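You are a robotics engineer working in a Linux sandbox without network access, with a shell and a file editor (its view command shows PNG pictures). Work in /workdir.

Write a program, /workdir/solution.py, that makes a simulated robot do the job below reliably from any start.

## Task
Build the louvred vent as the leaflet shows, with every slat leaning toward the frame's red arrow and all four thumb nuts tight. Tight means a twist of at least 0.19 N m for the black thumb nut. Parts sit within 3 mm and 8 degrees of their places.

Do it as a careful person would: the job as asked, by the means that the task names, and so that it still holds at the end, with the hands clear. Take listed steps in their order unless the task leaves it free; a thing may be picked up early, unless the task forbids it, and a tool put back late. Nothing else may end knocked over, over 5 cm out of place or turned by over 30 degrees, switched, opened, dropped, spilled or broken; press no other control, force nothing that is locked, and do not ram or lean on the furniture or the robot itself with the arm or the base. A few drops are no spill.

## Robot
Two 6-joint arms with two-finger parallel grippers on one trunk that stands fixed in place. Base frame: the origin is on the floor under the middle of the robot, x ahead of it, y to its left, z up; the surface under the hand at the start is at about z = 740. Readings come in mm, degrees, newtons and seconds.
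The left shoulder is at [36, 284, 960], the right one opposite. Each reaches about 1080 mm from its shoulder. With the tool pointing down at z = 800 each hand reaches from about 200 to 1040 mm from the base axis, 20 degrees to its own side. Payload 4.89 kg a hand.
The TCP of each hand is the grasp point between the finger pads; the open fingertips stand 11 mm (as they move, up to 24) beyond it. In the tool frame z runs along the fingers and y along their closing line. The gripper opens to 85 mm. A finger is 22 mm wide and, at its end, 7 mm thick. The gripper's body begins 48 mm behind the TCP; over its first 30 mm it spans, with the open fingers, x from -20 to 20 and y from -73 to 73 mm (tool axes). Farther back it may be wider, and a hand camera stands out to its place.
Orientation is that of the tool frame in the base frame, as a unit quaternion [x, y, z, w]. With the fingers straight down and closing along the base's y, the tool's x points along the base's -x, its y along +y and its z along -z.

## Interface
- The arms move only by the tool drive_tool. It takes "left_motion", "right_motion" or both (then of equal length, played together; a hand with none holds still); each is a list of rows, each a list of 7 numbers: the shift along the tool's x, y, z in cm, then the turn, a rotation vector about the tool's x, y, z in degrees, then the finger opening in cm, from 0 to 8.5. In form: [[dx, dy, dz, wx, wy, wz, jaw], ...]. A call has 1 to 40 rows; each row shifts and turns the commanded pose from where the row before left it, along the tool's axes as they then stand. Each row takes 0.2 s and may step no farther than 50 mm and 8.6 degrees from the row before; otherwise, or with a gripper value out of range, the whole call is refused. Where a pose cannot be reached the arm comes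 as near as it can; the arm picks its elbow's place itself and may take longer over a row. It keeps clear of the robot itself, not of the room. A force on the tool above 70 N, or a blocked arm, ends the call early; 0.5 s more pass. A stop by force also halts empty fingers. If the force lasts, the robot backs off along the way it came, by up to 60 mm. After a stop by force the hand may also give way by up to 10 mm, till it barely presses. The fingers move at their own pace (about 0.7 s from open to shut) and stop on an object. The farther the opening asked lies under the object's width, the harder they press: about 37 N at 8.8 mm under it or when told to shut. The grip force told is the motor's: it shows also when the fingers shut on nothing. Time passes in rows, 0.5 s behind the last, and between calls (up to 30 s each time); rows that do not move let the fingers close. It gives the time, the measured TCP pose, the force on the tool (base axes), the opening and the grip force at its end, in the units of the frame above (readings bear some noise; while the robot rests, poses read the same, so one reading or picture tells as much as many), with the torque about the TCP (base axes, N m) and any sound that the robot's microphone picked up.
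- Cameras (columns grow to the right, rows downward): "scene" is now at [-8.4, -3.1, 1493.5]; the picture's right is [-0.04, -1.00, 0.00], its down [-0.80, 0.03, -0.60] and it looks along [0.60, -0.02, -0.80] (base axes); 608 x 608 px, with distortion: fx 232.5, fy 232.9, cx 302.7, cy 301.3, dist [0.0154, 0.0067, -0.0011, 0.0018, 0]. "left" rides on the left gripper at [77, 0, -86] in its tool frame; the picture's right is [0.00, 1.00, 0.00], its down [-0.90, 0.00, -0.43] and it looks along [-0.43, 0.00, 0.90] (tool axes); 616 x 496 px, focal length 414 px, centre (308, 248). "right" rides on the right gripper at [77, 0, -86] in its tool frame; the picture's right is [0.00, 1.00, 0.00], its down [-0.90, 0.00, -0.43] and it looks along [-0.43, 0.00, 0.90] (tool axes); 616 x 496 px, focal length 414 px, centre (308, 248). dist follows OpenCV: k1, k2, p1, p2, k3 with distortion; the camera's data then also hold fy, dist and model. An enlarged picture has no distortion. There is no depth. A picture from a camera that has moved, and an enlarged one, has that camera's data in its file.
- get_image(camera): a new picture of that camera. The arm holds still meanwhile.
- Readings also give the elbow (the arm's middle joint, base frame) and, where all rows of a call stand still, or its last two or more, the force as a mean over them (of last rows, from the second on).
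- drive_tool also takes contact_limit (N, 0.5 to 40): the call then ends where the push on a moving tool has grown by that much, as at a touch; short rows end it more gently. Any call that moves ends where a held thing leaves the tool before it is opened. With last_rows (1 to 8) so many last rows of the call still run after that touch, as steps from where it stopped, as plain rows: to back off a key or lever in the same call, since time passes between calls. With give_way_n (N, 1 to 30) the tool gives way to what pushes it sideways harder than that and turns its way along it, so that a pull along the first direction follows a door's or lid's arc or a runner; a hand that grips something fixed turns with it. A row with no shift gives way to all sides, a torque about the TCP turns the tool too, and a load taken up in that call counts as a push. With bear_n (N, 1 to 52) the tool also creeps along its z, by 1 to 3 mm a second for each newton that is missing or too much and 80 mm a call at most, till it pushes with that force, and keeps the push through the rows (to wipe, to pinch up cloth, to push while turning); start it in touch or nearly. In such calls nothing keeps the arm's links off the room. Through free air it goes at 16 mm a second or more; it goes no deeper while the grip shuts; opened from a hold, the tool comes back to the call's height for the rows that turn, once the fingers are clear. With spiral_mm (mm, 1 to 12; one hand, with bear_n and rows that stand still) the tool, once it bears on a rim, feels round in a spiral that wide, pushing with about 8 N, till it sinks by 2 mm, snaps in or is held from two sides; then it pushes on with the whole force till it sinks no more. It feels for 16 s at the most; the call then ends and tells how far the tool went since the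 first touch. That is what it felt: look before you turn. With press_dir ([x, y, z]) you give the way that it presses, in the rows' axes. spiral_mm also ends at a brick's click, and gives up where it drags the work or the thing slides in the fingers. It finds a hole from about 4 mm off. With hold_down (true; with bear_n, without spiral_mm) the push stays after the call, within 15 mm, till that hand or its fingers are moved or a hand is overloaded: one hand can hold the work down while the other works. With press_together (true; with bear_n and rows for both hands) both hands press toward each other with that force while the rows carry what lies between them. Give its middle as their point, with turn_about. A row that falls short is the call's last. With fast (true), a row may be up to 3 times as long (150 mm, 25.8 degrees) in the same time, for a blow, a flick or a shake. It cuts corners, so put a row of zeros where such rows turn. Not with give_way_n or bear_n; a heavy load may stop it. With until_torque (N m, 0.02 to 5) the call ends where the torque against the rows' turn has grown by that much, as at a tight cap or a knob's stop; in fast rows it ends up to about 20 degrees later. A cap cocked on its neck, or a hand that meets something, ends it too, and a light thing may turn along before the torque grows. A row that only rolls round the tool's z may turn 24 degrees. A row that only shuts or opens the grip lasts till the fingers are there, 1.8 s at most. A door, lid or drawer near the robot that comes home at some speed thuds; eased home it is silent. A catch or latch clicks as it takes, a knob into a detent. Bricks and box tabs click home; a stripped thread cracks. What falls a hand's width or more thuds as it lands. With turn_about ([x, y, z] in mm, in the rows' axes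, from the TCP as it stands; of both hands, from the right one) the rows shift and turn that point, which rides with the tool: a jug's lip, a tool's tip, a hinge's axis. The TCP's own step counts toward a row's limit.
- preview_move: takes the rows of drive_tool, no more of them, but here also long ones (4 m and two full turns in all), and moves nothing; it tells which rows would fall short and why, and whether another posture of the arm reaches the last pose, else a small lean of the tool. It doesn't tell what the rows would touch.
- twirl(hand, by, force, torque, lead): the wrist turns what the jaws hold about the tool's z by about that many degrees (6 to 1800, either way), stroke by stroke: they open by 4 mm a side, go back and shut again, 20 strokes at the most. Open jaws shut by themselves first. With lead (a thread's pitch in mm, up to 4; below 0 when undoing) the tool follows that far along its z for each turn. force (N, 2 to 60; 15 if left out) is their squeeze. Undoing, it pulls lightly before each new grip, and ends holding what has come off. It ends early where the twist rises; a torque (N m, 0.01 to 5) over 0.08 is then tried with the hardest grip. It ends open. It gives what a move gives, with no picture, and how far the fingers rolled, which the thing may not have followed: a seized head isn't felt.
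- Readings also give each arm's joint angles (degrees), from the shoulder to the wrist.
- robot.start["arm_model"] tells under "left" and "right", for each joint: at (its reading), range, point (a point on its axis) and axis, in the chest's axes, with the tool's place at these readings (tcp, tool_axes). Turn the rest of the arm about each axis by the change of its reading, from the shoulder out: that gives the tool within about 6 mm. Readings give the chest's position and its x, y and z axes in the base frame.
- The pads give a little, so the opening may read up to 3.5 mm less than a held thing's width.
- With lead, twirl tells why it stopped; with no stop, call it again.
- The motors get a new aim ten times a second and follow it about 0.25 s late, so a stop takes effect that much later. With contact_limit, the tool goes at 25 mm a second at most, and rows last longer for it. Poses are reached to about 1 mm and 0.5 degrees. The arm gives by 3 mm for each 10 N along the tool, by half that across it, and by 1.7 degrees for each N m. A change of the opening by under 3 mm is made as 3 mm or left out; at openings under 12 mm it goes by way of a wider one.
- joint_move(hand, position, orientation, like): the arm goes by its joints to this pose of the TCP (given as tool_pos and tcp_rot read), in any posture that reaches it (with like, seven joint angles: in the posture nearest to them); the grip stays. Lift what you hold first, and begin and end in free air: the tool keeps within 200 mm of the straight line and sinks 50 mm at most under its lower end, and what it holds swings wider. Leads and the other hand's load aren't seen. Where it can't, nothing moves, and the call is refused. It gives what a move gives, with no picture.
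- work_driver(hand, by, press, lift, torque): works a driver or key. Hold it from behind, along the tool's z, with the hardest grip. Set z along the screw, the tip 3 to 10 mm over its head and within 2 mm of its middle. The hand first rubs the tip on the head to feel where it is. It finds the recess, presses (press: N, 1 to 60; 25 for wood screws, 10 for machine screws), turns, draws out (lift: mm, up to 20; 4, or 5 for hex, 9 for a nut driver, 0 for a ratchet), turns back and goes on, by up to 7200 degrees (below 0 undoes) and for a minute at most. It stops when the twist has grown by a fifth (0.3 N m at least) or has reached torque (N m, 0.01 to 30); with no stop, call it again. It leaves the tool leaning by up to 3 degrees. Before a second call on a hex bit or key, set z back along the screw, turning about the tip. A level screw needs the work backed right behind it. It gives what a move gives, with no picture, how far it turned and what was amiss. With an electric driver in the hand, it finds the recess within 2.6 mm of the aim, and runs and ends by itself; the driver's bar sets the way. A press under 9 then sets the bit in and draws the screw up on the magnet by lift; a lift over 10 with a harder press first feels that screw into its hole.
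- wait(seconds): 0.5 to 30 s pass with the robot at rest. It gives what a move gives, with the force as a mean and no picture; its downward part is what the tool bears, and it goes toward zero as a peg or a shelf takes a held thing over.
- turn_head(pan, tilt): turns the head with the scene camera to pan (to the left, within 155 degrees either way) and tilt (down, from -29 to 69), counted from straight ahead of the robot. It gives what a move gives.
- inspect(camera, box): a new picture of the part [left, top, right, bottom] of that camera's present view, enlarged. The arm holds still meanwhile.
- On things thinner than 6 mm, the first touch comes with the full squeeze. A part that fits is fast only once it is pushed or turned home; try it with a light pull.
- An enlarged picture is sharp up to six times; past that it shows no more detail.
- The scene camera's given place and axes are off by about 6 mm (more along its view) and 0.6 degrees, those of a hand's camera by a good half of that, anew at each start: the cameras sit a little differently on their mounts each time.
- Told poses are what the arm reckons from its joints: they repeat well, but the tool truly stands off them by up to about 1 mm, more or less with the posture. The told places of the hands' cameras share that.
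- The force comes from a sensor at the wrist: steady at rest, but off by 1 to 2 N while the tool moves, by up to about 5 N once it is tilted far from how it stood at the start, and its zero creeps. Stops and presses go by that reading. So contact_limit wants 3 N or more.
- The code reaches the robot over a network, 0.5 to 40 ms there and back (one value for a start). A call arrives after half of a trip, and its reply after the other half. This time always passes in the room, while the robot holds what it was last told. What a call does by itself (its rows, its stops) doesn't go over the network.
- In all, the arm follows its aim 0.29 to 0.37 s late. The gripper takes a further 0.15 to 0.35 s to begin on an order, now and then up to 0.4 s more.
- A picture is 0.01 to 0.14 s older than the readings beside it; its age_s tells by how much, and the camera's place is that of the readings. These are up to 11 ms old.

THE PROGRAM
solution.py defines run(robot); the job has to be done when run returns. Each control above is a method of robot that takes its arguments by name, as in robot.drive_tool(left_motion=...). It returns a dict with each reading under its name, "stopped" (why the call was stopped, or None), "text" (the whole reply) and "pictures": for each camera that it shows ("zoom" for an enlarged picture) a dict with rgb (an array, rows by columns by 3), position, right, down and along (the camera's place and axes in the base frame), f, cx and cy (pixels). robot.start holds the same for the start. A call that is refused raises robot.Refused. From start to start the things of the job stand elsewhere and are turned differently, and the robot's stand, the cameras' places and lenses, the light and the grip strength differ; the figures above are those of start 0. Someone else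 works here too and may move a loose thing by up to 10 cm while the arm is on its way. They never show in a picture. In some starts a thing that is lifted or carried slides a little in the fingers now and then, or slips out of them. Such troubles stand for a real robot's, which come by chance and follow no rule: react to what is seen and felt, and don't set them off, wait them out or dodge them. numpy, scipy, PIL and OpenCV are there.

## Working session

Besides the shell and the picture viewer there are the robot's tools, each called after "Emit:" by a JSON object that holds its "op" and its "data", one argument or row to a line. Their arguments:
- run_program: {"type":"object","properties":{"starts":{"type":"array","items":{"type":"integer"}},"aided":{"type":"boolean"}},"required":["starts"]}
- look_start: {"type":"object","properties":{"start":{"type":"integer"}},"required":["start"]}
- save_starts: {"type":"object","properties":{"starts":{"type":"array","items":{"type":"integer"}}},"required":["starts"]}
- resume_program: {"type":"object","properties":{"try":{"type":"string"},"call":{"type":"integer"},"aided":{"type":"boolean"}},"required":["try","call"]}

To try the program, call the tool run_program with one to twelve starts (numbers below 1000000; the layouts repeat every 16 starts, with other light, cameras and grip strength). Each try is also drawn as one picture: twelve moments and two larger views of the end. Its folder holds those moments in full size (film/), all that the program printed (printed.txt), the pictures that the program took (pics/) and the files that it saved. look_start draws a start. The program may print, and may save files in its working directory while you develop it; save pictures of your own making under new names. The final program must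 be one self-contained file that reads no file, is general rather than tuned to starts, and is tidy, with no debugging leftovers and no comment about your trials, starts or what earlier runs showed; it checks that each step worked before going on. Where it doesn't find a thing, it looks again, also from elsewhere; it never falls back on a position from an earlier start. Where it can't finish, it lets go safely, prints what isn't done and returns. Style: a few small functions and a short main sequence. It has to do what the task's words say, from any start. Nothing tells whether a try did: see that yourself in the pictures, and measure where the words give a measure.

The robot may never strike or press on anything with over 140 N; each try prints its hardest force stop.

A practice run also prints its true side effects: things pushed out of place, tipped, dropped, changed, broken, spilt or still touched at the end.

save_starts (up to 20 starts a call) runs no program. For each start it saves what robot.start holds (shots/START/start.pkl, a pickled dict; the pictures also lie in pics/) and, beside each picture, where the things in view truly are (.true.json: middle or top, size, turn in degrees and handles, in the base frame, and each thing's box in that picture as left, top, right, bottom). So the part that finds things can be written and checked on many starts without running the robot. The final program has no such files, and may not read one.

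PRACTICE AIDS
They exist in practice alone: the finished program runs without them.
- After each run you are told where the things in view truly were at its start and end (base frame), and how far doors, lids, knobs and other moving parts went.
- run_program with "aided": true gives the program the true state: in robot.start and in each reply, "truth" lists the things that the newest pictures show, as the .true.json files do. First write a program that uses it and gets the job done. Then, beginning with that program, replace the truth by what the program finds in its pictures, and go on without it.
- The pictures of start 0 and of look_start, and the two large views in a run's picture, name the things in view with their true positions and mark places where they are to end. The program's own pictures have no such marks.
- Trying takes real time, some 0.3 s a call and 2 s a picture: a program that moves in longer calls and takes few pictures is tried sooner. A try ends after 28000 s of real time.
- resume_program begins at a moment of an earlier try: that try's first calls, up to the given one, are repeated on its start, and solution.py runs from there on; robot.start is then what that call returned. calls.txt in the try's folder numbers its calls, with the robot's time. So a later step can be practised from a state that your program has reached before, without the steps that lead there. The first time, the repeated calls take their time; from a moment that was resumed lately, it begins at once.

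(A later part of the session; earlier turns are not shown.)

Emit:
{"op": "resume_program", "data": {
  "try": "032_start503",
  "call": 584,
  "aided": true
}}

```text
start 503: the program ran to its end; ended at 1461 s after 190 calls; force stops 0; side effects: none; picture: runs/040_start503/film.png
truly, at the start (base frame, mm): vent frame middle [637.0, -129.0, 771.0], turned -88.0 degrees; slotted comb middle [485.0, 153.0, 750.0], turned -108.0 degrees; slotted comb middle [561.0, 195.0, 750.0], turned -92.0 degrees; louvre slat middle [659.0, 383.0, 744.0], turned 70.0 degrees; louvre slat middle [733.0, 83.0, 769.0], turned -90.0 degrees; louvre slat middle [675.0, 217.0, 769.0], turned 90.0 degrees; louvre slat middle [675.0, 173.0, 769.0], turned -90.0 degrees; louvre slat middle [675.0, 143.0, 769.0], turned -90.0 degrees; louvre slat middle [747.0, -140.0, 744.0], turned -175.0 degrees; louvre slat middle [455.0, -84.0, 744.0], turned -14.0 degrees; louvre slat middle [675.0, 53.0, 769.0], turned -90.0 degrees; spacer sleeve middle [487.0, -219.0, 763.0], turned 66.0 degrees; spacer sleeve middle [521.0, -115.0, 763.0], turned 63.0 degrees; spacer sleeve middle [424.0, -325.0, 763.0], turned 86.0 degrees; spacer sleeve middle [510.0, -76.0, 763.0], turned -137.0 degrees; finger guard middle [747.0, -534.0, 751.0], turned -14.0 degrees
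truly, at the end (base frame, mm): vent frame middle [637.0, -129.0, 771.0], turned -88.0 degrees; slotted comb middle [694.0, -127.0, 752.0], turned 92.0 degrees; slotted comb middle [579.0, -130.0, 752.0], turned 91.0 degrees; louvre slat middle [640.0, -209.0, 768.0], turned -89.0 degrees; louvre slat middle [638.0, -146.0, 768.0], turned -89.0 degrees; louvre slat middle [637.0, -167.0, 768.0], turned -89.0 degrees; louvre slat middle [637.0, -104.0, 768.0], turned -89.0 degrees; louvre slat middle [635.0, -83.0, 768.0], turned -89.0 degrees; louvre slat middle [634.0, -62.0, 768.0], turned -89.0 degrees; louvre slat middle [639.0, -188.0, 768.0], turned -89.0 degrees; louvre slat middle [637.0, -125.0, 768.0], turned -89.0 degrees; spacer sleeve middle [619.0, -108.0, 746.0], turned 91.0 degrees; spacer sleeve middle [582.0, -235.0, 767.0], turned 68.0 degrees; spacer sleeve middle [577.0, -26.0, 767.0], turned -139.0 degrees; spacer sleeve middle [698.0, -231.0, 767.0], turned 69.0 degrees; finger guard middle [747.0, -534.0, 751.0], turned -14.0 degrees
#107 Looking again: the sleeve is not where it was
#148 Looking again: room had to be made round a sleeve
Traceback (most recent call last):
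  File "solution.py", line 1810, in run
    try: _run(Recorder(robot))
         ~~~~^^^^^^^^^^^^^^^^^
  File "solution.py", line 1686, in run
    build(bench)
    ~~~~~^^^^^^^
  File "solution.py", line 1662, in build
    build_in(bench, shape, seat)
    ~~~~~~~~^^^^^^^^^^^^^^^^^^^^
  File "solution.py", line 1525, in build_in
    scan(bench, shape)
    ~~~~^^^^^^^^^^^^^^
  File "solution.py", line 1720, in scan
    if len(_scans) > 1: raise RuntimeError('second scan')
                        ^^^^^^^^^^^^^^^^^^^^^^^^^^^^^^^^^
RuntimeError: second scan
```

```bash
cd /workdir && ls && wc -l src/*.py && cat build.sh && tail -60 runs/040_start503/log.txt | cut -c1-220
```

```text
build.sh
data
dev
mont.py
pics
runs
shots
solution.py
src
start0
tmp
  125 src/00_geometry.py
  131 src/10_shapes.py
  173 src/20_vision.py
  242 src/25_survey.py
  128 src/30_arm.py
  265 src/40_bench.py
  171 src/50_plan.py
  459 src/60_skills.py
 1694 total
#!/bin/bash
# ./build.sh dev [extra.py]  |  ./build.sh final
cd /workdir
if [ "$1" = final ]; then cat src/*.py | grep -v '# dev$' > solution.py
else cat src/*.py $2 dev/hooks.py > solution.py; fi
python -c "import solution" && wc -l solution.py
#144 1401s c258 stopped [507.1  80.4 786.6] [0.1 0.4 1.3] 2.0 the force on the tool changed
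#145 1403s c258 lowered, short by 1.09 [-0.2  0.3  1.2] [-0.12 -0.04  0.03]
#148 1407s c258 PRINT Looking again: room had to be made round a sleeve
#157 1411s c259 overview frame 0.70
#157 1411s c261 survey leaflet:1 frame:1 guard:1 pin plate:1 rack:1 comb:0 slat:1 nut:4 sleeve:0
#157 1411s c261 found frame [ 636.  -130.2  740. ] yaw -88.5 tilt -0.0 pitch -0.0 m0.89 (true [1.  1.2 0. ] y-88 t0)
#157 1411s c261 found leaflet [ 831.8 -184.4  744. ] yaw 2.0 tilt 30.0 pitch -0.1 m0.80
#157 1411s c261 found guard [ 745.4 -534.9  740. ] yaw 75.9 tilt -0.0 pitch 0.1 m0.93 (true [1.6 0.9 0. ] y-14 t0)
#157 1411s c261 found pin plate [ 503.9 -410.5  740. ] yaw -0.1 tilt 0.0 pitch 0.0 m0.84
#157 1411s c261 found rack [675.1 165.1 740. ] yaw -0.0 tilt 0.0 pitch -0.0 m0.70
#157 1411s c261 found nut [ 443.3 -275.7  748.6] yaw 0.4 tilt 0.7 pitch 0.0 m0.76
#157 1411s c261 found nut [ 403.  -475.5  749.2] yaw 0.8 tilt -0.3 pitch 0.0 m0.72
#157 1411s c261 found nut [ 508.3 -410.5  753.3] yaw 0.0 tilt -0.4 pitch 0.0 m0.70
#157 1411s c261 found nut [ 557.6 -477.3  750.6] yaw 24.5 tilt 44.0 pitch 0.0 m0.55
#157 1411s c261 found slat [492.4  80.4 743.8] yaw 0.5 tilt 64.8 pitch 0.1 m0.94 (true [0.6 1.6 0.2] y0 t66)
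#157 1411s c261 ===== slat [-67.35   0.    28.  ]
#157 1411s c261 plan 2.82 [slat [492.4  80.4 743.8] yaw 0.5 tilt 64.8 pitch 0.1 m0.94 (true [0.6 1.6 0.2] y0 t66) left [60.   -6.15 10.11] [ 0.  0. -1.] [2 20 2.00 True]]
#161 1419s c262 inspect slat [493.4  81.6 743.7] yaw 0.5 tilt 65.5 pitch 0.2 (true [-0.4  0.4  0.3] y0 t66) 0.89
#161 1419s c262 plan 2.82 [slat [493.4  81.6 743.7] yaw 0.5 tilt 65.5 pitch 0.2 m0.94 (true [-0.4  0.4  0.3] y0 t66) left [60.   -6.15 10.11] [ 0.  0. -1.] [2 20 2.00 True]]
#163 1424s c262 last look slat [493.4  81.8 743.8] yaw 0.5 tilt 65.9 pitch 0.1 (true [-0.4  0.2  0.2] y0 t66) 0.92
#167 1432s c262 at grip [0.27 0.43 0.24] [-0.1  0.1  2.2]
#168 1435s c262 gripped 2.0 [-0.8  0.2  2.9]
#169 1437s c262 lifted 2.0 [ 0.2 -0.3 -0.6] [0.08 0.04 0.02]
#171 1441s c262 hold 0.0 0.1 0.8 -0.1 -0.0 0.1 0.58 0.60 TRUE [0.3 0.3 0.4] tilt 0 height 40
#171 1441s c263 frame -0.9 0.3 0.0 0.0 0.0 0.0 0.53 frame [ 636.3 -129.3  740. ] yaw -88.5 tilt -0.0 pitch -0.0 (true [0.7 0.3 0. ] y-88 t0)
#174 1447s c263 stopped [694.2 -54.  786.2] [ 0.3 -0.4  1.9] 2.0 the force on the tool changed 
#175 1449s c263 lowered, short by -0.62 [-1.4  0.7  7.3] [0.08 0.03 0.03]
#181 1456s c263 frame -0.1 0.4 -0.0 -0.0 -0.0 0.0 0.65 frame [ 636.7 -129.2  740. ] yaw -88.5 tilt -0.0 pitch -0.0 (true [0.3 0.2 0. ] y-88 t0)
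#181 1456s c263 seat [ 0.29 -0.79  0.58] [-0.03  2.81  0.  ] 0.81 slat [634.2 -62.1 768.5] yaw -88.5 tilt 2.8 pitch -0.0 (true [-0.2  0.1 -0.5] y-89 t3)
#181 1456s c263 ===== sleeve [-104.   58.   27.]
#190 1461s c264 overview frame 0.69
#190 1461s c265 survey leaflet:1 frame:1 guard:1 pin plate:1 rack:1 comb:0 slat:0 nut:4 sleeve:0
#190 1461s c265 found frame [ 636.7 -129.2  740. ] yaw -88.5 tilt -0.0 pitch -0.0 m0.89 (true [0.3 0.2 0. ] y-88 t0)
#190 1461s c265 found leaflet [ 831.9 -184.5  744. ] yaw 2.0 tilt 30.0 pitch -0.1 m0.80
#190 1461s c265 found guard [ 745.5 -535.   740. ] yaw 75.9 tilt -0.0 pitch 0.1 m0.93 (true [1.5 1.  0. ] y-14 t0)
#190 1461s c265 found pin plate [ 503.9 -410.5  740. ] yaw -0.1 tilt 0.0 pitch 0.0 m0.84
#190 1461s c265 found rack [675.1 165.1 740. ] yaw -0.0 tilt 0.0 pitch -0.0 m0.70
#190 1461s c265 found nut [ 443.4 -275.8  748.6] yaw 0.4 tilt 0.7 pitch 0.0 m0.76
#190 1461s c265 found nut [ 403.1 -475.6  749.2] yaw 0.8 tilt -0.3 pitch 0.0 m0.72
#190 1461s c265 found nut [ 508.4 -410.6  753.3] yaw 0.0 tilt -0.4 pitch 0.0 m0.70
#190 1461s c265 found nut [ 557.6 -477.   750.6] yaw 24.5 tilt 44.0 pitch 0.0 m0.55
#190 1461s c265 Traceback (most recent call last):
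  File "solution.py", line 1810, in run
    try: _run(Recorder(robot))
         ~~~~^^^^^^^^^^^^^^^^^
  File "solution.py", line 1686, in run
    build(bench)
    ~~~~~^^^^^^^
  File "solution.py", line 1662, in build
    build_in(bench, shape, seat)
    ~~~~~~~~^^^^^^^^^^^^^^^^^^^^
  File "solution.py", line 1525, in build_in
    scan(bench, shape)
    ~~~~^^^^^^^^^^^^^^
  File "solution.py", line 1720, in scan
    if len(_scans) > 1: raise RuntimeError('second scan')
                        ^^^^^^^^^^^^^^^^^^^^^^^^^^^^^^^^^
RuntimeError: second scan

#190 1461s c265 end
```

```bash
cd /workdir && cat src/60_skills.py
```

```text
# ---------------------------------------------------------------- handling

SPREAD = 40         # the opening at which the fingertips slide a part


def reach_down(arm, tool, jaw):
    """Brings the fingers round what they are to grip, feeling for anything in their way."""
    near = tool @ shift(z=-22)
    arm.grip(jaw)
    if not arm.move(near, step=5, contact_limit=8):
        arm.settle(near)
        arm.move(arm.pose @ shift(z=(inv(arm.pose) @ tool)[2, 3]), step=2.5, contact_limit=6)
    log('at grip', (inv(tool) @ arm.pose)[:3, 3], arm.force)  # dev
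    if norm((tool - arm.pose)[:3, 3]) > 4:
        arm.move(tool @ shift(z=-75), step=10)
        raise Setback('the fingers met something on their way down')


def last_look(bench, arm, part, views):
    """Checks from just above a part that it still lies there."""
    views, others = [*views, arm.view()], bench.besides(part)
    pose = fit(views, *part, (2, 2, 3, 2, 5 if part.shape is SLAT else 2, 2), others)[0]
    pose, match = fit(views[-1:], part.shape, pose, (.5, .5, .05, .05, .05, .2), others, reaches=(3, 2))
    log('last look', Thing(part.shape, pose), match)  # dev
    show('last', views[-1], [(part.shape, pose)])  # dev
    if match < .42:
        bench.missed.append(part)
        raise Setback(f'the {part.shape.name} is not where it was')
    part.pose = pose


def pick(bench, arm, part, grip, views):
    arm.jaw = max(50, grip.jaw)
    bench.tried.append(grip.tool)
    travel(bench, arm, grip.tool @ shift(z=-75))
    last_look(bench, arm, part, views)
    grip = min(grips(part), default=grip, key=lambda other: apart(other.tool, grip.tool)
               + norm(other.hold[:3, 2] - grip.hold[:3, 2]) + abs(other.jaw - grip.jaw))
    reach_down(arm, grip.tool, grip.jaw)
    if grip.by_ear:
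        arm.grip(0, rows=10, bear_n=3, press_dir=arm.downward)
        arm.hold = inv(arm.pose) @ part.pose
    else:
        arm.hold = shift(*(inv(arm.pose) @ grip.tool)[:3, 3] * (1, 0, 1)) @ grip.hold
        arm.grip(0)
    log('gripped', arm.width, arm.force)  # dev
    if not max(1, grip.width - 4) < arm.width < (14 if grip.by_ear else grip.width + 3):
        if arm.width < 1 and not grip.by_ear:
            bench.missed.append(part)
        let_go(arm)
        raise Setback(f'the fingers have no hold of the {part.shape.name}')
    arm.load = part
    if arm.move(shift(z=14) @ arm.pose, step=3, contact_limit=15):
        bench.missed.append(part)
        let_go(arm)
        raise Setback(f'what was taken for a {part.shape.name} does not lift')
    bench.tried.pop()
    if grip.by_ear and arm.width < 6:                           # the slat has stood up
        arm.hold = grip.hold
    log('lifted', arm.width, arm.force, arm.torque)  # dev


def check_hold(arm):
    """Measures whether the part has slid or swung in the fingers; gives the picture."""
    part, view, fits = arm.load, arm.view(), []
    tool = view.blockers[0][1]
    pivot = tool @ shift(z=finger_tip(arm.width) - 6)
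    for drop, swing, across in *product((0, 4, -4), (0, -6, 6), [0]), (4, 6, 1), (4, -6, 1):
        start = pivot @ shift(z=drop) @ turn(y=swing) @ inv(pivot) @ tool @ arm.hold
        spread = .15 + 4 * across, .5, .03 + abs(drop), 1, .03 + abs(swing), .5
        pose, match = fit([view], part.shape, start, spread, pivot=pivot, reaches=(16, 8, 4, 2, 2))
        fits.append((match - .02 * bool(drop) - .05 * bool(swing) - .03 * across, pose))
    log('hold', offset(pivot, tool @ arm.hold, best(fits)), '%.2f' % fits[0][0], max(fits, key=first)[0], true_offset(pivot, part.shape, best(fits)))  # dev
    show('hold', view, [(part.shape, best(fits))])  # dev
    if max(map(first, fits)) < (.5 if part.shape is SLEEVE else .33):
        raise Setback(f'the {part.shape.name} sits awry in the fingers')
    part.pose = best(fits)
    arm.hold = inv(tool) @ part.pose
    return view


def line_up(bench, arm, seat, height):
    """Brings the held part over its seat, checking on both the part and the frame from there."""
    for _ in range(4):
        view = check_hold(arm)
        if arm.load.shape is not GUARD:
            check_frame(bench, [view])
        goal = shift(z=height) @ bench.frame.pose @ seat @ inv(arm.hold)
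        if norm((goal - arm.pose)[:2, 3]) < 4:
            return
        arm.move(goal)


def lower(arm, start, end, press):
    """Lowers a held part from a pose, slowest at first and near the end height; tells whether something bears it."""
    stop = arm.move(start, step=4, contact_limit=6)
    if not stop:
        arm.settle(start)
    for height, step in (start[2, 3] - 10, 1.2), (end + 5, 4), (end - 16, 1):
        if not stop and height < arm.pose[2, 3] - 2:
            stop = arm.move(shift(z=height - arm.pose[2, 3]) @ arm.pose, step=step, contact_limit=3.5 + step / 2)
    if stop:
        arm.grip(0, rows=5, bear_n=press, press_dir=arm.downward)
    log('lowered, short by', arm.pose[2, 3] - end, arm.force, arm.torque)  # dev
    return bool(stop)


def insert(bench, arm, seat):
    """Puts the held part onto its studs or into its slots."""
    shape, use = arm.load.shape, HANDLING[arm.load.shape]
    travel(bench, arm, shift(z=use.entry + 22) @ bench.frame.pose @ seat @ inv(arm.hold))
    for nudge in (0, 0), (0, 0), (1.5, 0), (-1.5, 0), (0, 1.5), (0, -1.5):
        line_up(bench, arm, seat, use.entry + 22)
        over, place = arm.pose, bench.frame.pose @ shift(*nudge) @ seat
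        end = tool_for(shape, place, arm.hold)[2, 3]
        lower(arm, shift(z=use.entry + 5) @ place @ inv(arm.hold), end, use.press)
        if 8 < arm.pose[2, 3] - end < use.entry - 5:            # on its stud, but caught on the stud's shoulder
            arm.grip(0, rows=5, bear_n=use.press, spiral_mm=1.5, press_dir=arm.downward)
            log('spiral', arm.pose[2, 3] - end, arm.force)  # dev
        short = arm.pose[2, 3] - end
        if short < -7:
            raise Setback(f'nothing bears the {shape.name} at its place')
        if short < min(8, use.entry - 2):
            return
        arm.move(shift(z=over[2, 3] - arm.pose[2, 3]) @ arm.pose, step=5)
    raise Setback(f'the {shape.name} does not go in')


def let_go(arm, play=10):
    arm.grip(float(np.clip(arm.width + play, 12, 85)))
    arm.load = None
    arm.move(arm.pose @ shift(z=-30), step=8)


def sits_well(bench, views, part, seat):
    place = bench.frame.pose @ seat
    spread = (2, 2, 3, 3, 5, 2) if part.shape is SLAT else (1, 1, 3, .5, .5, .5)
    part.pose, match = fit(views, part.shape, place, spread, bench.besides(part))
    error = inv(place) @ part.pose
    log('seat', error[:3, 3], turn_of(error), match, Thing(*part))  # dev
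    return match > .4 and norm(error[:3, 3] * (1, 1, .6)) < 2.5 and norm(turn_of(error)) < 6.5


def check_seat(bench, arm, part, seat):
    """Counts a part as built in only if it shows in its place."""
    part.pose, part.seat = bench.frame.pose @ seat, seat
    views = close_views(bench, arm, part)
    check_frame(bench, views)
    show('seat', views, [part, bench.frame])  # dev
    if not sits_well(bench, views, part, seat):
        part.seat = None
        raise Setback(f'the {part.shape.name} does not sit in its place')


def fell_into_place(bench, views, part):
    """Counts a loose part as built in if it already sits in a seat that is due."""
    due = [seat for shape, seat in empty_seats(bench) if shape is part.shape]
    for seat in due[:1] if part.shape is SLAT else due:
        for like in likenesses(part.shape, seat):
            if apart(bench.frame.pose @ like, part.pose) < 10 and sits_well(bench, views, part, like):
                part.seat = like
                return True
    return False


def review(bench):
    """Checks that all parts built in so far are still in their places."""
    arm = bench.nearer_arm(bench.frame.pose[:3, 3])
    views = close_views(bench, arm, bench.frame, turn_of(bench.frame.pose)[2] + 90)
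    check_frame(bench, views)
    show('review', views, bench.built(*COUNTS))  # dev
    for part in bench.built(SLAT, SLEEVE):
        if not sits_well(bench, views, part, part.seat):
            check_seat(bench, arm, part, part.seat)


def set_down(bench, arm):
    """Puts the held part on the bare table: so that it is easy to take again or, failing that, as it is held."""
    part, shape = arm.load, arm.load.shape
    for attitudes in None, [DOWN @ arm.hold]:
        goal = best_goal(arm, shape, arm.hold, free_spots(bench, shape, attitudes), bench.obstacles())[1]
        if goal is not None:
            break
    else:
        raise Setback(f'there is no room to set the {shape.name} down')
    tool = tool_for(shape, goal, arm.hold)
    log('set down', Thing(shape, goal), tool[:3, 2])  # dev
    travel(bench, arm, shift(z=40) @ tool)
    if not lower(arm, shift(z=15) @ tool, tool[2, 3], 2):
        bench.missed.append(Thing(shape, goal))
        raise Setback(f'nothing bears the {shape.name} where it was to be set down')
    play = 18 if shape is SLAT else HANDLING[shape].play
    arm.move(raised(arm.pose, round(arm.width + play), TABLE + 1), step=3)
    let_go(arm, play)
    part.pose, part.inspected = goal, False


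def release_here(bench, arm):
    """Lowers the held part onto whatever is under it."""
    if lower(arm, arm.pose, arm.pose[2, 3] + TABLE - lowest(arm, arm.pose), 2):
        let_go(arm)


def hemmed_in(bench, part, way):
    """Whether a long or buried part lies with no room for the fingers, or with little after a failed try."""
    shape, pose = part
    if not (shape in (SLAT, COMB) and apply(pose, shape.corners)[:, 2].max() < TABLE + 25 or buried(bench, part)):
        return False
    failed = any(norm((tool - pose)[:2, 3]) < shape.radius for tool in bench.tried)
    return not way or clearance(way[1], way[2].tool, way[2].jaw, bench.obstacles(part)) < (3 if failed else -1)


def way_out(bench, arm, part, tool):
    """A short free slide along the table that makes room to grip a part, or None."""
    shape, pose = part
    points, easy, found = bench.obstacles(part), sorted(grips(part), key=lambda grip: grip.cost)[:4], []
    points = points[norm(points - pose[:3, 3], axis=1) < 450]
    least, nearest = min(2, gap(shape.solids, apply(inv(pose), points)) - 1), min(bench.front + 70, pose[0, 3] - 3)
    for heading in range(0, 360, 15):
        for length in range(10, 121, 10):
            pull = shift(*length * (level(pose) @ turn(z=heading))[:3, 0])
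            end = pull @ pose
            if (gap(shape.solids, apply(inv(end), points)) < least or end[0, 3] < nearest
                    or trouble(arm, pull @ tool, SPREAD, points) > 5):
                break
            room = max(clearance(arm, pull @ grip.tool, grip.jaw, points) for grip in easy)
            found += [(min(room, 18) - length / 5, pull)] * int(room > 3)
            if room > 18:
                break
    return best(found) if found else None


def slide_clear(bench, part):
    """Slides a hemmed-in part along the table under the fingertips; tells whether there was a way to."""
    shape, pose = part
    top = (*pose[:2, 3], apply(pose, shape.corners)[:, 2].max())
    for arm, side in product(sorted(bench.arms, key=lambda arm: norm((arm.pose - pose)[:3, 3])), SIDES):
        tool = pinch(top, side * level(pose)[:3, 1], SPREAD, 0)
        if (pull := way_out(bench, arm, part, tool)) is not None:
            log('slide', pull[:3, 3], tool[:3, 3])  # dev
            arm.jaw = SPREAD
            travel(bench, arm, shift(z=60) @ tool)
            reach_down(arm, shift(z=2) @ tool, SPREAD)
            arm.grip(SPREAD, rows=5, bear_n=8)
            log('pressed', arm.pose[:3, 3], arm.force)  # dev
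            arm.move(pull @ arm.pose, step=3, bear_n=8)
            log('slid', arm.pose[:3, 3], arm.force)  # dev
            let_go(arm, 0)
            part.pose = pull @ pose
            return True
    return False


def buried(bench, part):
    """Whether a part is a sleeve that has fallen through between the slats."""
    inside = (abs(inv(bench.frame.pose) @ part.pose)[:3, 3] < (90, 50, 25)).all()
    return part.shape is SLEEVE and part.inspected and inside and bool(bench.built(SLAT))


def uncover(bench, part):
    """Takes the slat nearest to a buried part out again; tells whether there was a way to."""
    slat = min(bench.built(SLAT), key=lambda slat: norm((slat.pose - part.pose)[:2, 3]))
    if way := plan(bench, [slat], free_spots(bench, SLAT), bench.arms):
        _, arm, grip = way
        slat.seat = None
        pick(bench, arm, slat, grip, close_views(bench, arm, slat, arm.side_yaw(grip.tool)))
        set_down(bench, arm)
    return bool(way)


def choose(bench, shape, goals):
    """The loose part to take next, the arm to look at it with and the yaw to look from.

    One that lies on the frame comes first, since it is in the way.
    """
    parts = [part for part in bench.loose(shape) if (shape.period or part.inspected)
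             and (abs(inv(bench.frame.pose) @ part.pose)[:2, 3] < (150, 110)).all()] or bench.loose(shape)
    if way := plan(bench, parts, goals, bench.arms):
        part, arm, grip = way
        return part, arm, arm.side_yaw(grip.tool)
    part = min(parts, key=lambda part: part.inspected)
    return part, bench.nearer_arm(part.pose[:3, 3]), None


def build_in(bench, shape, seat):
    """Takes a loose part to its seat or, if no hand can, to a better spot on the table."""
    if not bench.loose(shape):
        scan(bench, shape)
    seats = [(0, pose) for pose in likenesses(shape, bench.frame.pose @ seat)]
    goals = seats + free_spots(bench, shape)
    part, arm, yaw = choose(bench, shape, goals)
    views = inspect_part(bench, arm, part, yaw)
    if fell_into_place(bench, views, part):
        return
    way = plan(bench, [part], goals, sorted(bench.arms, key=lambda other: other is not arm))
    if hemmed_in(bench, part, way) and (uncover if buried(bench, part) else slide_clear)(bench, part):
        raise Setback(f'room had to be made round a {shape.name}')
    if not way:
        raise Setback(f'no hand can get at a {shape.name}')
    _, arm, grip = way
    pick(bench, arm, part, grip, views)
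    _, goal = best_goal(arm, shape, arm.hold, seats, bench.obstacles())
    if goal is None or arm.width > HANDLING[shape].width + 3:
        set_down(bench, arm)
        raise Setback(f'a {shape.name} had to be set down on its way')
    seat = inv(bench.frame.pose) @ goal
    insert(bench, arm, seat)
    let_go(arm, HANDLING[shape].play)
    check_seat(bench, arm, part, seat)


def upright_grip(bench, shape, pose, ignored):
    """The arm and the tool pose to take hold of a part from straight above, or None."""
    points, use = bench.obstacles(ignored), HANDLING[shape]
    tools = [pinch(apply(like, use.point), level(like)[:3, 0], use.width, use.depth)
             for like in likenesses(shape, pose)]
    cost, way = min([(trouble(arm, tool, use.width + 11, points) + norm((tool - arm.pose)[:3, 3]) / 300
                      + abs(arm.posture(tool)[1]) / 200, (arm, tool)) for arm, tool in product(bench.arms, tools)],
                    key=first)
    return way if cost < np.inf else None


def draw_nearer(bench, nut):
    """Slides the vent by the guard's handle, no farther than it takes to bring a nut within reach."""
    guard, points = bench.built(GUARD)[0], bench.obstacles(bench.frame, *bench.built(*COUNTS))
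    way = upright_grip(bench, *guard, guard)
    for length, heading in product(range(10, 150, 5), np.radians([180, 160, 200, 140, 220])):
        enough, pull = (shift(far * np.cos(heading), far * np.sin(heading)) for far in (length - 7, length))
        room = gap([TRAY], apply(inv(pull @ bench.frame.pose), points))
        if way and room > 4 and upright_grip(bench, NUT, enough @ nut.pose, nut):
            arm, tool = way
            log('pull', pull[:2, 3], room)  # dev
            travel(bench, arm, shift(z=60) @ tool)
            reach_down(arm, tool, 32)
            arm.grip(0)
            start = arm.pose
            arm.move(pull @ start, step=2, contact_limit=25)
            log('pulled', arm.force, arm.torque)  # dev
            bench.move_frame(shift(*(arm.pose - start)[:2, 3]) @ bench.frame.pose)
            let_go(arm)
            check_frame(bench, close_views(bench, arm, guard))
            return
    raise Setback('a nut is out of reach and the vent cannot be drawn nearer')


def resists(arm, twist):
    """Turns the nut between the fingers on; tells whether it took the twist almost without turning."""
    reply = arm.read(arm.robot.twirl(hand=arm.side, by=1800, force=15, torque=twist, lead=1))
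    log('twirl', arm.pose[:3, 3], reply['fingers rolled'], reply['stopped'], arm.width)  # dev
    return 'rose to the torque' in (reply['stopped'] or '') and reply['fingers rolled'] < 15


def tighten(bench, nut):
    """Runs a nut down its stud till the wrist feels the full twist."""
    if not upright_grip(bench, *nut, nut):
        draw_nearer(bench, nut)
    if not (way := upright_grip(bench, *nut, nut)):
        raise Setback('a nut is out of reach')
    arm, tool = way
    views = close_views(bench, arm, nut, lean_and_yaw(tool)[1])
    pose, match = fit(views, *nut, (3, 3, 3, .05, .05, .05), bench.besides(nut), reaches=(12, 6, 3, 2))
    log('nut', Thing(NUT, pose), match)  # dev
    if match < .35:
        nut.seat = None
        raise Setback('a nut is not where it was')
    tool = shift(*(pose - nut.pose)[:2, 3]) @ tool
    arm.jaw = 50
    travel(bench, arm, shift(z=40) @ tool)
    reach_down(arm, tool, 36)
    tight = any(resists(arm, twist) for twist in [TWIST] * 5 + [.8 * TWIST] * 2)
    let_go(arm, 4)
    check_seat(bench, arm, nut, shift(*nut.seat[:2, 3], 60))
    if not tight:
        raise Setback('a nut does not get tight')
    nut.tight = True


# ---------------------------------------------------------------- the job

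TWIST = .3
STEPS = ([(COMB, shift(0, 58 * side, 12) @ turn(z=90)) for side in SIDES]
         + [(SLAT, shift(x + 6.15, 0, 28)) for x in SLOTS]
         + [(SLEEVE, shift(x, y, 27)) for x, y in STUDS]
         + [(GUARD, shift(z=50) @ turn(z=90))]
         + [(NUT, shift(x, y, 66)) for x, y in STUDS])


def empty_seats(bench):
    return [(shape, seat) for shape, seat in STEPS
            if not any(norm((part.seat - seat)[:2, 3]) < 5 for part in bench.built(shape))]


def next_step(bench):
    """The leaflet's next step; but a buried part comes before the slats that were taken out for it."""
    return max(empty_seats(bench), key=lambda step: any(buried(bench, part) for part in bench.loose(step[0])))


def recover(bench):
    """Empties the hands and finds out anew where everything is."""
    for arm in bench.arms:
        if part := arm.lost:
            spot, arm.lost = (arm.pose @ arm.hold)[:2, 3], None
            bench.things.remove(part)
            let_go(arm)
            look_for(bench, part.shape, [spot])
    if bench.scene_error is None:
        prepare(bench)
    survey(bench)
    for arm in bench.arms:
        if arm.load:
            set_down(bench, arm)
            survey(bench)


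def build(bench):
    recover(bench)
    while empty_seats(bench):
        shape, seat = next_step(bench)
        log('=====', shape.name, seat[:3, 3])  # dev
        if shape in (SLEEVE, GUARD) and shape not in bench.reviewed:
            review(bench)
            bench.reviewed.append(shape)
        if not bench.loose(shape) or shape in (SLAT, SLEEVE, NUT) and not bench.built(shape):
            survey(bench)
        build_in(bench, shape, seat)
    for nut in bench.built(NUT):
        if not nut.tight:
            tighten(bench, nut)


def undone(bench):
    return ([f'{shape.name} to put in place' for shape, _ in empty_seats(bench)]
            + ['nut to tighten'] * (COUNTS[NUT] - sum(nut.tight for nut in bench.built(NUT))))


def leave(bench):
    """Puts down whatever the hands still hold and takes them clear of the work."""
    for arm in bench.arms:
        for action in set_down, release_here, park:
            if arm.load or action is park:
                with suppress(Setback, bench.robot.Refused):
                    action(bench, arm)


def run(robot):
    bench, stalls = Bench(robot), []
    while undone(bench) and stalls.count(len(undone(bench))) < 10:
        try:
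            build(bench)
        except (Setback, robot.Refused) as setback:
            print('Looking again:', setback)
            stalls.append(len(undone(bench)))
    leave(bench)
    for what, count in Counter(undone(bench)).items():
        print(f'Not done: {count} x {what}.')
    if not undone(bench):
        print('The vent is built and its nuts are tight.')
```

```bash
cd /workdir && head -120 runs/040_start503/log.txt | cut -c1-200
```

```text
#4 998s c13 look for sleeve [ 609.2 -110.2  748.2] yaw -173.5 tilt 90.0 pitch -0.0 (true [ 9.8  2.2 -2.2] y91 t90) 0.51
#13 1015s c15 overview frame 0.69
#13 1015s c16 survey leaflet:1 frame:1 guard:1 pin plate:1 rack:1 comb:0 slat:0 nut:4 sleeve:0
#13 1015s c16 found frame [ 636.  -130.2  740. ] yaw -88.5 tilt -0.0 pitch -0.0 m0.89 (true [1.  1.2 0. ] y-88 t0)
#13 1015s c16 found leaflet [ 831.8 -184.4  744. ] yaw 2.0 tilt 30.0 pitch -0.0 m0.80
#13 1015s c16 found guard [ 745.4 -534.9  740. ] yaw 75.9 tilt -0.0 pitch 0.1 m0.93 (true [1.6 0.9 0. ] y-14 t0)
#13 1015s c16 found pin plate [ 504. -411.  740.] yaw -0.1 tilt 0.0 pitch 0.0 m0.84
#13 1015s c16 found rack [675.2 166.1 740. ] yaw -0.3 tilt 0.0 pitch -0.0 m0.70
#13 1015s c16 found nut [ 443.6 -275.8  748.2] yaw 0.3 tilt 0.4 pitch 0.0 m0.76
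#13 1015s c16 found nut [ 403.7 -476.3  748. ] yaw 0.8 tilt 0.0 pitch 0.0 m0.72
#13 1015s c16 found nut [ 512.  -413.4  748. ] yaw 0.0 tilt 0.0 pitch 0.0 m0.70
#13 1015s c16 found nut [ 557.4 -476.4  750.6] yaw 23.6 tilt 44.0 pitch 0.0 m0.57
#13 1015s c16 ===== sleeve [-104.   58.   27.]
#21 1015s c17 overview frame 0.69
#21 1015s c18 survey leaflet:1 frame:1 guard:1 pin plate:1 rack:1 comb:0 slat:0 nut:4 sleeve:0
#21 1015s c18 found frame [ 636.  -130.2  740. ] yaw -88.5 tilt -0.0 pitch -0.0 m0.89 (true [1.  1.2 0. ] y-88 t0)
#21 1015s c18 found leaflet [ 831.9 -184.4  744. ] yaw 2.0 tilt 30.0 pitch -0.0 m0.80
#21 1015s c18 found guard [ 745.5 -534.9  740. ] yaw 75.9 tilt -0.0 pitch 0.1 m0.93 (true [1.5 0.9 0. ] y-14 t0)
#21 1015s c18 found pin plate [ 504. -411.  740.] yaw -0.1 tilt 0.0 pitch 0.0 m0.84
#21 1015s c18 found rack [675.2 166.1 740. ] yaw -0.3 tilt 0.0 pitch -0.0 m0.70
#21 1015s c18 found nut [ 443.6 -275.8  748.2] yaw 0.3 tilt 0.4 pitch 0.0 m0.76
#21 1015s c18 found nut [ 403.8 -476.3  748. ] yaw 0.8 tilt 0.0 pitch 0.0 m0.72
#21 1015s c18 found nut [ 512.  -413.4  748. ] yaw 0.0 tilt 0.0 pitch 0.0 m0.70
#21 1015s c18 found nut [ 557.5 -476.4  750.6] yaw 23.6 tilt 44.0 pitch 0.0 m0.57
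#25 1025s c29 look for sleeve [612.2   8.5 814.7] yaw 91.0 tilt 82.8 pitch 0.7 0.45
#29 1039s c41 look for sleeve [ 614.3 -115.1  749.3] yaw 0.9 tilt 90.0 pitch 0.0 (true [ 4.7  7.1 -3.3] y91 t90) 0.58
#33 1055s c51 look for sleeve [ 460.9 -495.8  749.1] yaw -90.8 tilt 78.2 pitch -2.5 0.41
#37 1068s c60 look for sleeve [ 576.6 -258.9  762.1] yaw -2.0 tilt 74.9 pitch 0.3 (true [ 5.4 23.9  4.9] y68 t0) 0.43
#41 1083s c70 look for sleeve [ 718.7 -508.8  808. ] yaw -16.2 tilt 68.2 pitch 0.5 0.40
#45 1096s c80 look for sleeve [ 722.9 -496.1  745.1] yaw -104.9 tilt 89.9 pitch 0.0 0.49
#50 1114s c90 look for sleeve [620.4 116.8 807.9] yaw 89.5 tilt 80.2 pitch 1.8 0.40
#54 1128s c100 look for sleeve [720.6 161.4 797.1] yaw 88.0 tilt 98.7 pitch -1.2 0.34
#59 1145s c110 look for sleeve [ 760.4 -637.1  746.2] yaw -96.4 tilt 89.9 pitch 0.0 0.34
#63 1158s c120 look for sleeve [ 772.5 -485.3  767.6] yaw -105.8 tilt 76.4 pitch -1.9 0.40
#67 1172s c130 look for sleeve [ 854.4 -236.9  801. ] yaw 0.5 tilt 34.6 pitch -1.0 0.48
#71 1186s c140 look for sleeve [851.8 -45.7 759.7] yaw -110.0 tilt 59.7 pitch 0.6 0.49
#75 1200s c150 look for sleeve [843.7 -22.5 795.1] yaw -125.9 tilt 18.8 pitch 11.9 0.35
#80 1220s c160 look for sleeve [764.2 165.1 759.7] yaw 177.8 tilt 74.5 pitch -5.1 0.25
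#84 1233s c169 look for sleeve [880.8 489.9 753.6] yaw 91.7 tilt 77.4 pitch 0.7 0.37
#88 1246s c179 look for sleeve [904.8 488.5 749.7] yaw 1.3 tilt 77.6 pitch -0.0 0.24
#93 1262s c188 look for sleeve [ 705.3 -559.4  764.6] yaw 76.7 tilt 73.1 pitch 1.8 0.52
#97 1275s c199 look for sleeve [ 701.9 -470.1  764.9] yaw 0.1 tilt 3.1 pitch -5.4 0.45
#101 1291s c200 look for sleeve [ 621.7 -237.2  746.9] yaw 92.4 tilt 90.1 pitch 0.0 0.64
#101 1291s c212 plan 43.52 [sleeve [ 621.7 -237.2  746.9] yaw 92.4 tilt 90.1 pitch 0.0 right [ 0.38  2.79 32.55] [-0.19  0.8  -0.57] [14 21 17.19 False]]
#105 1308s c216 inspect sleeve [ 621.8 -236.9  744.1] yaw 92.4 tilt 90.1 pitch -0.0 0.56
#105 1308s c223 plan 45.04 [sleeve [ 621.8 -236.9  744.1] yaw 92.4 tilt 90.1 pitch -0.0 right [-2.1   2.   34.34] [-0.19  0.8  -0.57] [14 21 19.52 False]]
#107 1324s c223 last look sleeve [ 621.6 -236.7  744.8] yaw 92.5 tilt 89.2 pitch -0.0 0.34
#107 1324s c223 PRINT Looking again: the sleeve is not where it was
#116 1330s c224 overview frame 0.69
#116 1330s c225 survey leaflet:1 frame:1 guard:1 pin plate:1 rack:1 comb:0 slat:0 nut:4 sleeve:0
#116 1330s c225 found frame [ 636.  -130.2  740. ] yaw -88.5 tilt -0.0 pitch -0.0 m0.89 (true [1.  1.2 0. ] y-88 t0)
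#116 1330s c225 found leaflet [ 831.8 -184.4  744. ] yaw 2.0 tilt 30.0 pitch -0.1 m0.80
#116 1330s c225 found guard [ 745.4 -534.9  740. ] yaw 75.9 tilt -0.0 pitch 0.1 m0.93 (true [1.6 0.9 0. ] y-14 t0)
#116 1330s c225 found pin plate [ 503.9 -410.5  740. ] yaw -0.1 tilt 0.0 pitch 0.0 m0.84
#116 1330s c225 found rack [675.1 165.1 740. ] yaw -0.0 tilt 0.0 pitch -0.0 m0.70
#116 1330s c225 found nut [ 443.3 -275.6  748.6] yaw 0.4 tilt 0.7 pitch 0.0 m0.76
#116 1330s c225 found nut [ 403.1 -475.5  749.2] yaw 0.8 tilt -0.3 pitch 0.0 m0.72
#116 1330s c225 found nut [ 508.3 -410.4  753.3] yaw 0.0 tilt -0.4 pitch 0.0 m0.70 (true [0.7 1.4 0.7] y158 t0)
#116 1330s c225 found nut [ 557.5 -476.3  750.6] yaw 23.6 tilt 44.0 pitch 0.0 m0.57
#116 1330s c225 ===== sleeve [-104.   58.   27.]
#124 1330s c226 overview frame 0.69
#124 1330s c228 survey leaflet:1 frame:1 guard:1 pin plate:1 rack:1 comb:0 slat:0 nut:4 sleeve:1
#124 1330s c228 found frame [ 636.  -130.2  740. ] yaw -88.5 tilt -0.0 pitch -0.0 m0.89 (true [1.  1.2 0. ] y-88 t0)
#124 1330s c228 found leaflet [ 831.9 -184.4  744. ] yaw 2.0 tilt 30.0 pitch -0.1 m0.80
#124 1330s c228 found guard [ 745.5 -534.9  740. ] yaw 75.9 tilt -0.0 pitch 0.1 m0.93 (true [1.5 0.9 0. ] y-14 t0)
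#124 1330s c228 found pin plate [ 503.9 -410.5  740. ] yaw -0.1 tilt 0.0 pitch 0.0 m0.84
#124 1330s c228 found rack [675.1 165.1 740. ] yaw -0.0 tilt 0.0 pitch -0.0 m0.70
#124 1330s c228 found nut [ 443.3 -275.7  748.6] yaw 0.4 tilt 0.7 pitch 0.0 m0.76
#124 1330s c228 found nut [ 403.1 -475.5  749.2] yaw 0.8 tilt -0.3 pitch 0.0 m0.72
#124 1330s c228 found nut [ 508.4 -410.5  753.3] yaw 0.0 tilt -0.4 pitch 0.0 m0.70 (true [0.6 1.5 0.7] y158 t0)
#124 1330s c228 found nut [ 557.8 -477.9  750.6] yaw 24.5 tilt 44.0 pitch 0.0 m0.55
#124 1330s c228 found sleeve [625.  -62.9 747. ] yaw 1.3 tilt 90.0 pitch 0.0 m0.56
#124 1330s c240 plan inf None
#128 1352s c244 inspect sleeve [613.  -48.7 749.4] yaw -178.3 tilt 90.1 pitch -0.0 0.51
#128 1352s c255 plan 75.05 [sleeve [613.  -48.7 749.4] yaw -178.3 tilt 90.1 pitch -0.0 m0.56 right [-14.99  -3.    25.5 ] [ 0.01 -0.5  -0.87] [14 21 11.25 False]]
#128 1352s c257 plan 49.89 [slat [634.2 -62.9 768. ] yaw -88.5 tilt -0.0 pitch -0.0 m0.93 (true [0.8 0.9 0. ] y-89 t3) right [ 0.    6.15 33.11] [ 0. -0. -1.] [2 12 1.00 False]]
#134 1379s c258 last look slat [634.7 -63.5 768.4] yaw -88.6 tilt 3.0 pitch -0.1 (true [ 0.3  1.5 -0.4] y-89 t3) 0.78
#138 1387s c258 at grip [-0.05  0.6   0.31] [-0.2  0.2  0.7]
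#139 1388s c258 gripped 2.0 [-0.4  0.   0.7]
#140 1390s c258 lifted 2.0 [-0.3  0.4 -0.4] [-0.07 -0.04 -0.01]
#140 1390s c258 set down slat [490.   80.  756.8] yaw 0.0 tilt 20.0 pitch 0.0 [-0.34  0.   -0.94]
#144 1401s c258 stopped [507.1  80.4 786.6] [0.1 0.4 1.3] 2.0 the force on the tool changed
#145 1403s c258 lowered, short by 1.09 [-0.2  0.3  1.2] [-0.12 -0.04  0.03]
#148 1407s c258 PRINT Looking again: room had to be made round a sleeve
#157 1411s c259 overview frame 0.70
#157 1411s c261 survey leaflet:1 frame:1 guard:1 pin plate:1 rack:1 comb:0 slat:1 nut:4 sleeve:0
#157 1411s c261 found frame [ 636.  -130.2  740. ] yaw -88.5 tilt -0.0 pitch -0.0 m0.89 (true [1.  1.2 0. ] y-88 t0)
#157 1411s c261 found leaflet [ 831.8 -184.4  744. ] yaw 2.0 tilt 30.0 pitch -0.1 m0.80
#157 1411s c261 found guard [ 745.4 -534.9  740. ] yaw 75.9 tilt -0.0 pitch 0.1 m0.93 (true [1.6 0.9 0. ] y-14 t0)
#157 1411s c261 found pin plate [ 503.9 -410.5  740. ] yaw -0.1 tilt 0.0 pitch 0.0 m0.84
#157 1411s c261 found rack [675.1 165.1 740. ] yaw -0.0 tilt 0.0 pitch -0.0 m0.70
#157 1411s c261 found nut [ 443.3 -275.7  748.6] yaw 0.4 tilt 0.7 pitch 0.0 m0.76
#157 1411s c261 found nut [ 403.  -475.5  749.2] yaw 0.8 tilt -0.3 pitch 0.0 m0.72
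#157 1411s c261 found nut [ 508.3 -410.5  753.3] yaw 0.0 tilt -0.4 pitch 0.0 m0.70
#157 1411s c261 found nut [ 557.6 -477.3  750.6] yaw 24.5 tilt 44.0 pitch 0.0 m0.55
#157 1411s c261 found slat [492.4  80.4 743.8] yaw 0.5 tilt 64.8 pitch 0.1 m0.94 (true [0.6 1.6 0.2] y0 t66)
#157 1411s c261 ===== slat [-67.35   0.    28.  ]
#157 1411s c261 plan 2.82 [slat [492.4  80.4 743.8] yaw 0.5 tilt 64.8 pitch 0.1 m0.94 (true [0.6 1.6 0.2] y0 t66) left [60.   -6.15 10.11] [ 0.  0. -1.] [2 20 2.00 True]]
#161 1419s c262 inspect slat [493.4  81.6 743.7] yaw 0.5 tilt 65.5 pitch 0.2 (true [-0.4  0.4  0.3] y0 t66) 0.89
#161 1419s c262 plan 2.82 [slat [493.4  81.6 743.7] yaw 0.5 tilt 65.5 pitch 0.2 m0.94 (true [-0.4  0.4  0.3] y0 t66) left [60.   -6.15 10.11] [ 0.  0. -1.] [2 20 2.00 True]]
#163 1424s c262 last look slat [493.4  81.8 743.8] yaw 0.5 tilt 65.9 pitch 0.1 (true [-0.4  0.2  0.2] y0 t66) 0.92
#167 1432s c262 at grip [0.27 0.43 0.24] [-0.1  0.1  2.2]
#168 1435s c262 gripped 2.0 [-0.8  0.2  2.9]
#169 1437s c262 lifted 2.0 [ 0.2 -0.3 -0.6] [0.08 0.04 0.02]
#171 1441s c262 hold 0.0 0.1 0.8 -0.1 -0.0 0.1 0.58 0.60 TRUE [0.3 0.3 0.4] tilt 0 height 40
#171 1441s c263 frame -0.9 0.3 0.0 0.0 0.0 0.0 0.53 frame [ 636.3 -129.3  740. ] yaw -88.5 tilt -0.0 pitch -0.0 (true [0.7 0.3 0. ] y-88 t0)
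#174 1447s c263 stopped [694.2 -54.  786.2] [ 0.3 -0.4  1.9] 2.0 the force on the tool changed 
#175 1449s c263 lowered, short by -0.62 [-1.4  0.7  7.3] [0.08 0.03 0.03]
#181 1456s c263 frame -0.1 0.4 -0.0 -0.0 -0.0 0.0 0.65 frame [ 636.7 -129.2  740. ] yaw -88.5 tilt -0.0 pitch -0.0 (true [0.3 0.2 0. ] y-88 t0)
#181 1456s c263 seat [ 0.29 -0.79  0.58] [-0.03  2.81  0.  ] 0.81 slat [634.2 -62.1 768.5] yaw -88.5 tilt 2.8 pitch -0.0 (true [-0.2  0.1 -0.5] y-89 t3)
#181 1456s c263 ===== sleeve [-104.   58.   27.]
#190 1461s c264 overview frame 0.69
#190 1461s c265 survey leaflet:1 frame:1 guard:1 pin plate:1 rack:1 comb:0 slat:0 nut:4 sleeve:0
#190 1461s c265 found frame [ 636.7 -129.2  740. ] yaw -88.5 tilt -0.0 pitch -0.0 m0.89 (true [0.3 0.2 0. ] y-88 t0)
#190 1461s c265 found leaflet [ 831.9 -184.5  744. ] yaw 2.0 tilt 30.0 pitch -0.1 m0.80
#190 1461s c265 found guard [ 745.5 -535.   740. ] yaw 75.9 tilt -0.0 pitch 0.1 m0.93 (true [1.5 1.  0. ] y-14 t0)
#190 1461s c265 found pin plate [ 503.9 -410.5  740. ] yaw -0.1 tilt 0.0 pitch 0.0 m0.84
#190 1461s c265 found rack [675.1 165.1 740. ] yaw -0.0 tilt 0.0 pitch -0.0 m0.70
#190 1461s c265 found nut [ 443.4 -275.8  748.6] yaw 0.4 tilt 0.7 pitch 0.0 m0.76
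#190 1461s c265 found nut [ 403.1 -475.6  749.2] yaw 0.8 tilt -0.3 pitch 0.0 m0.72
```

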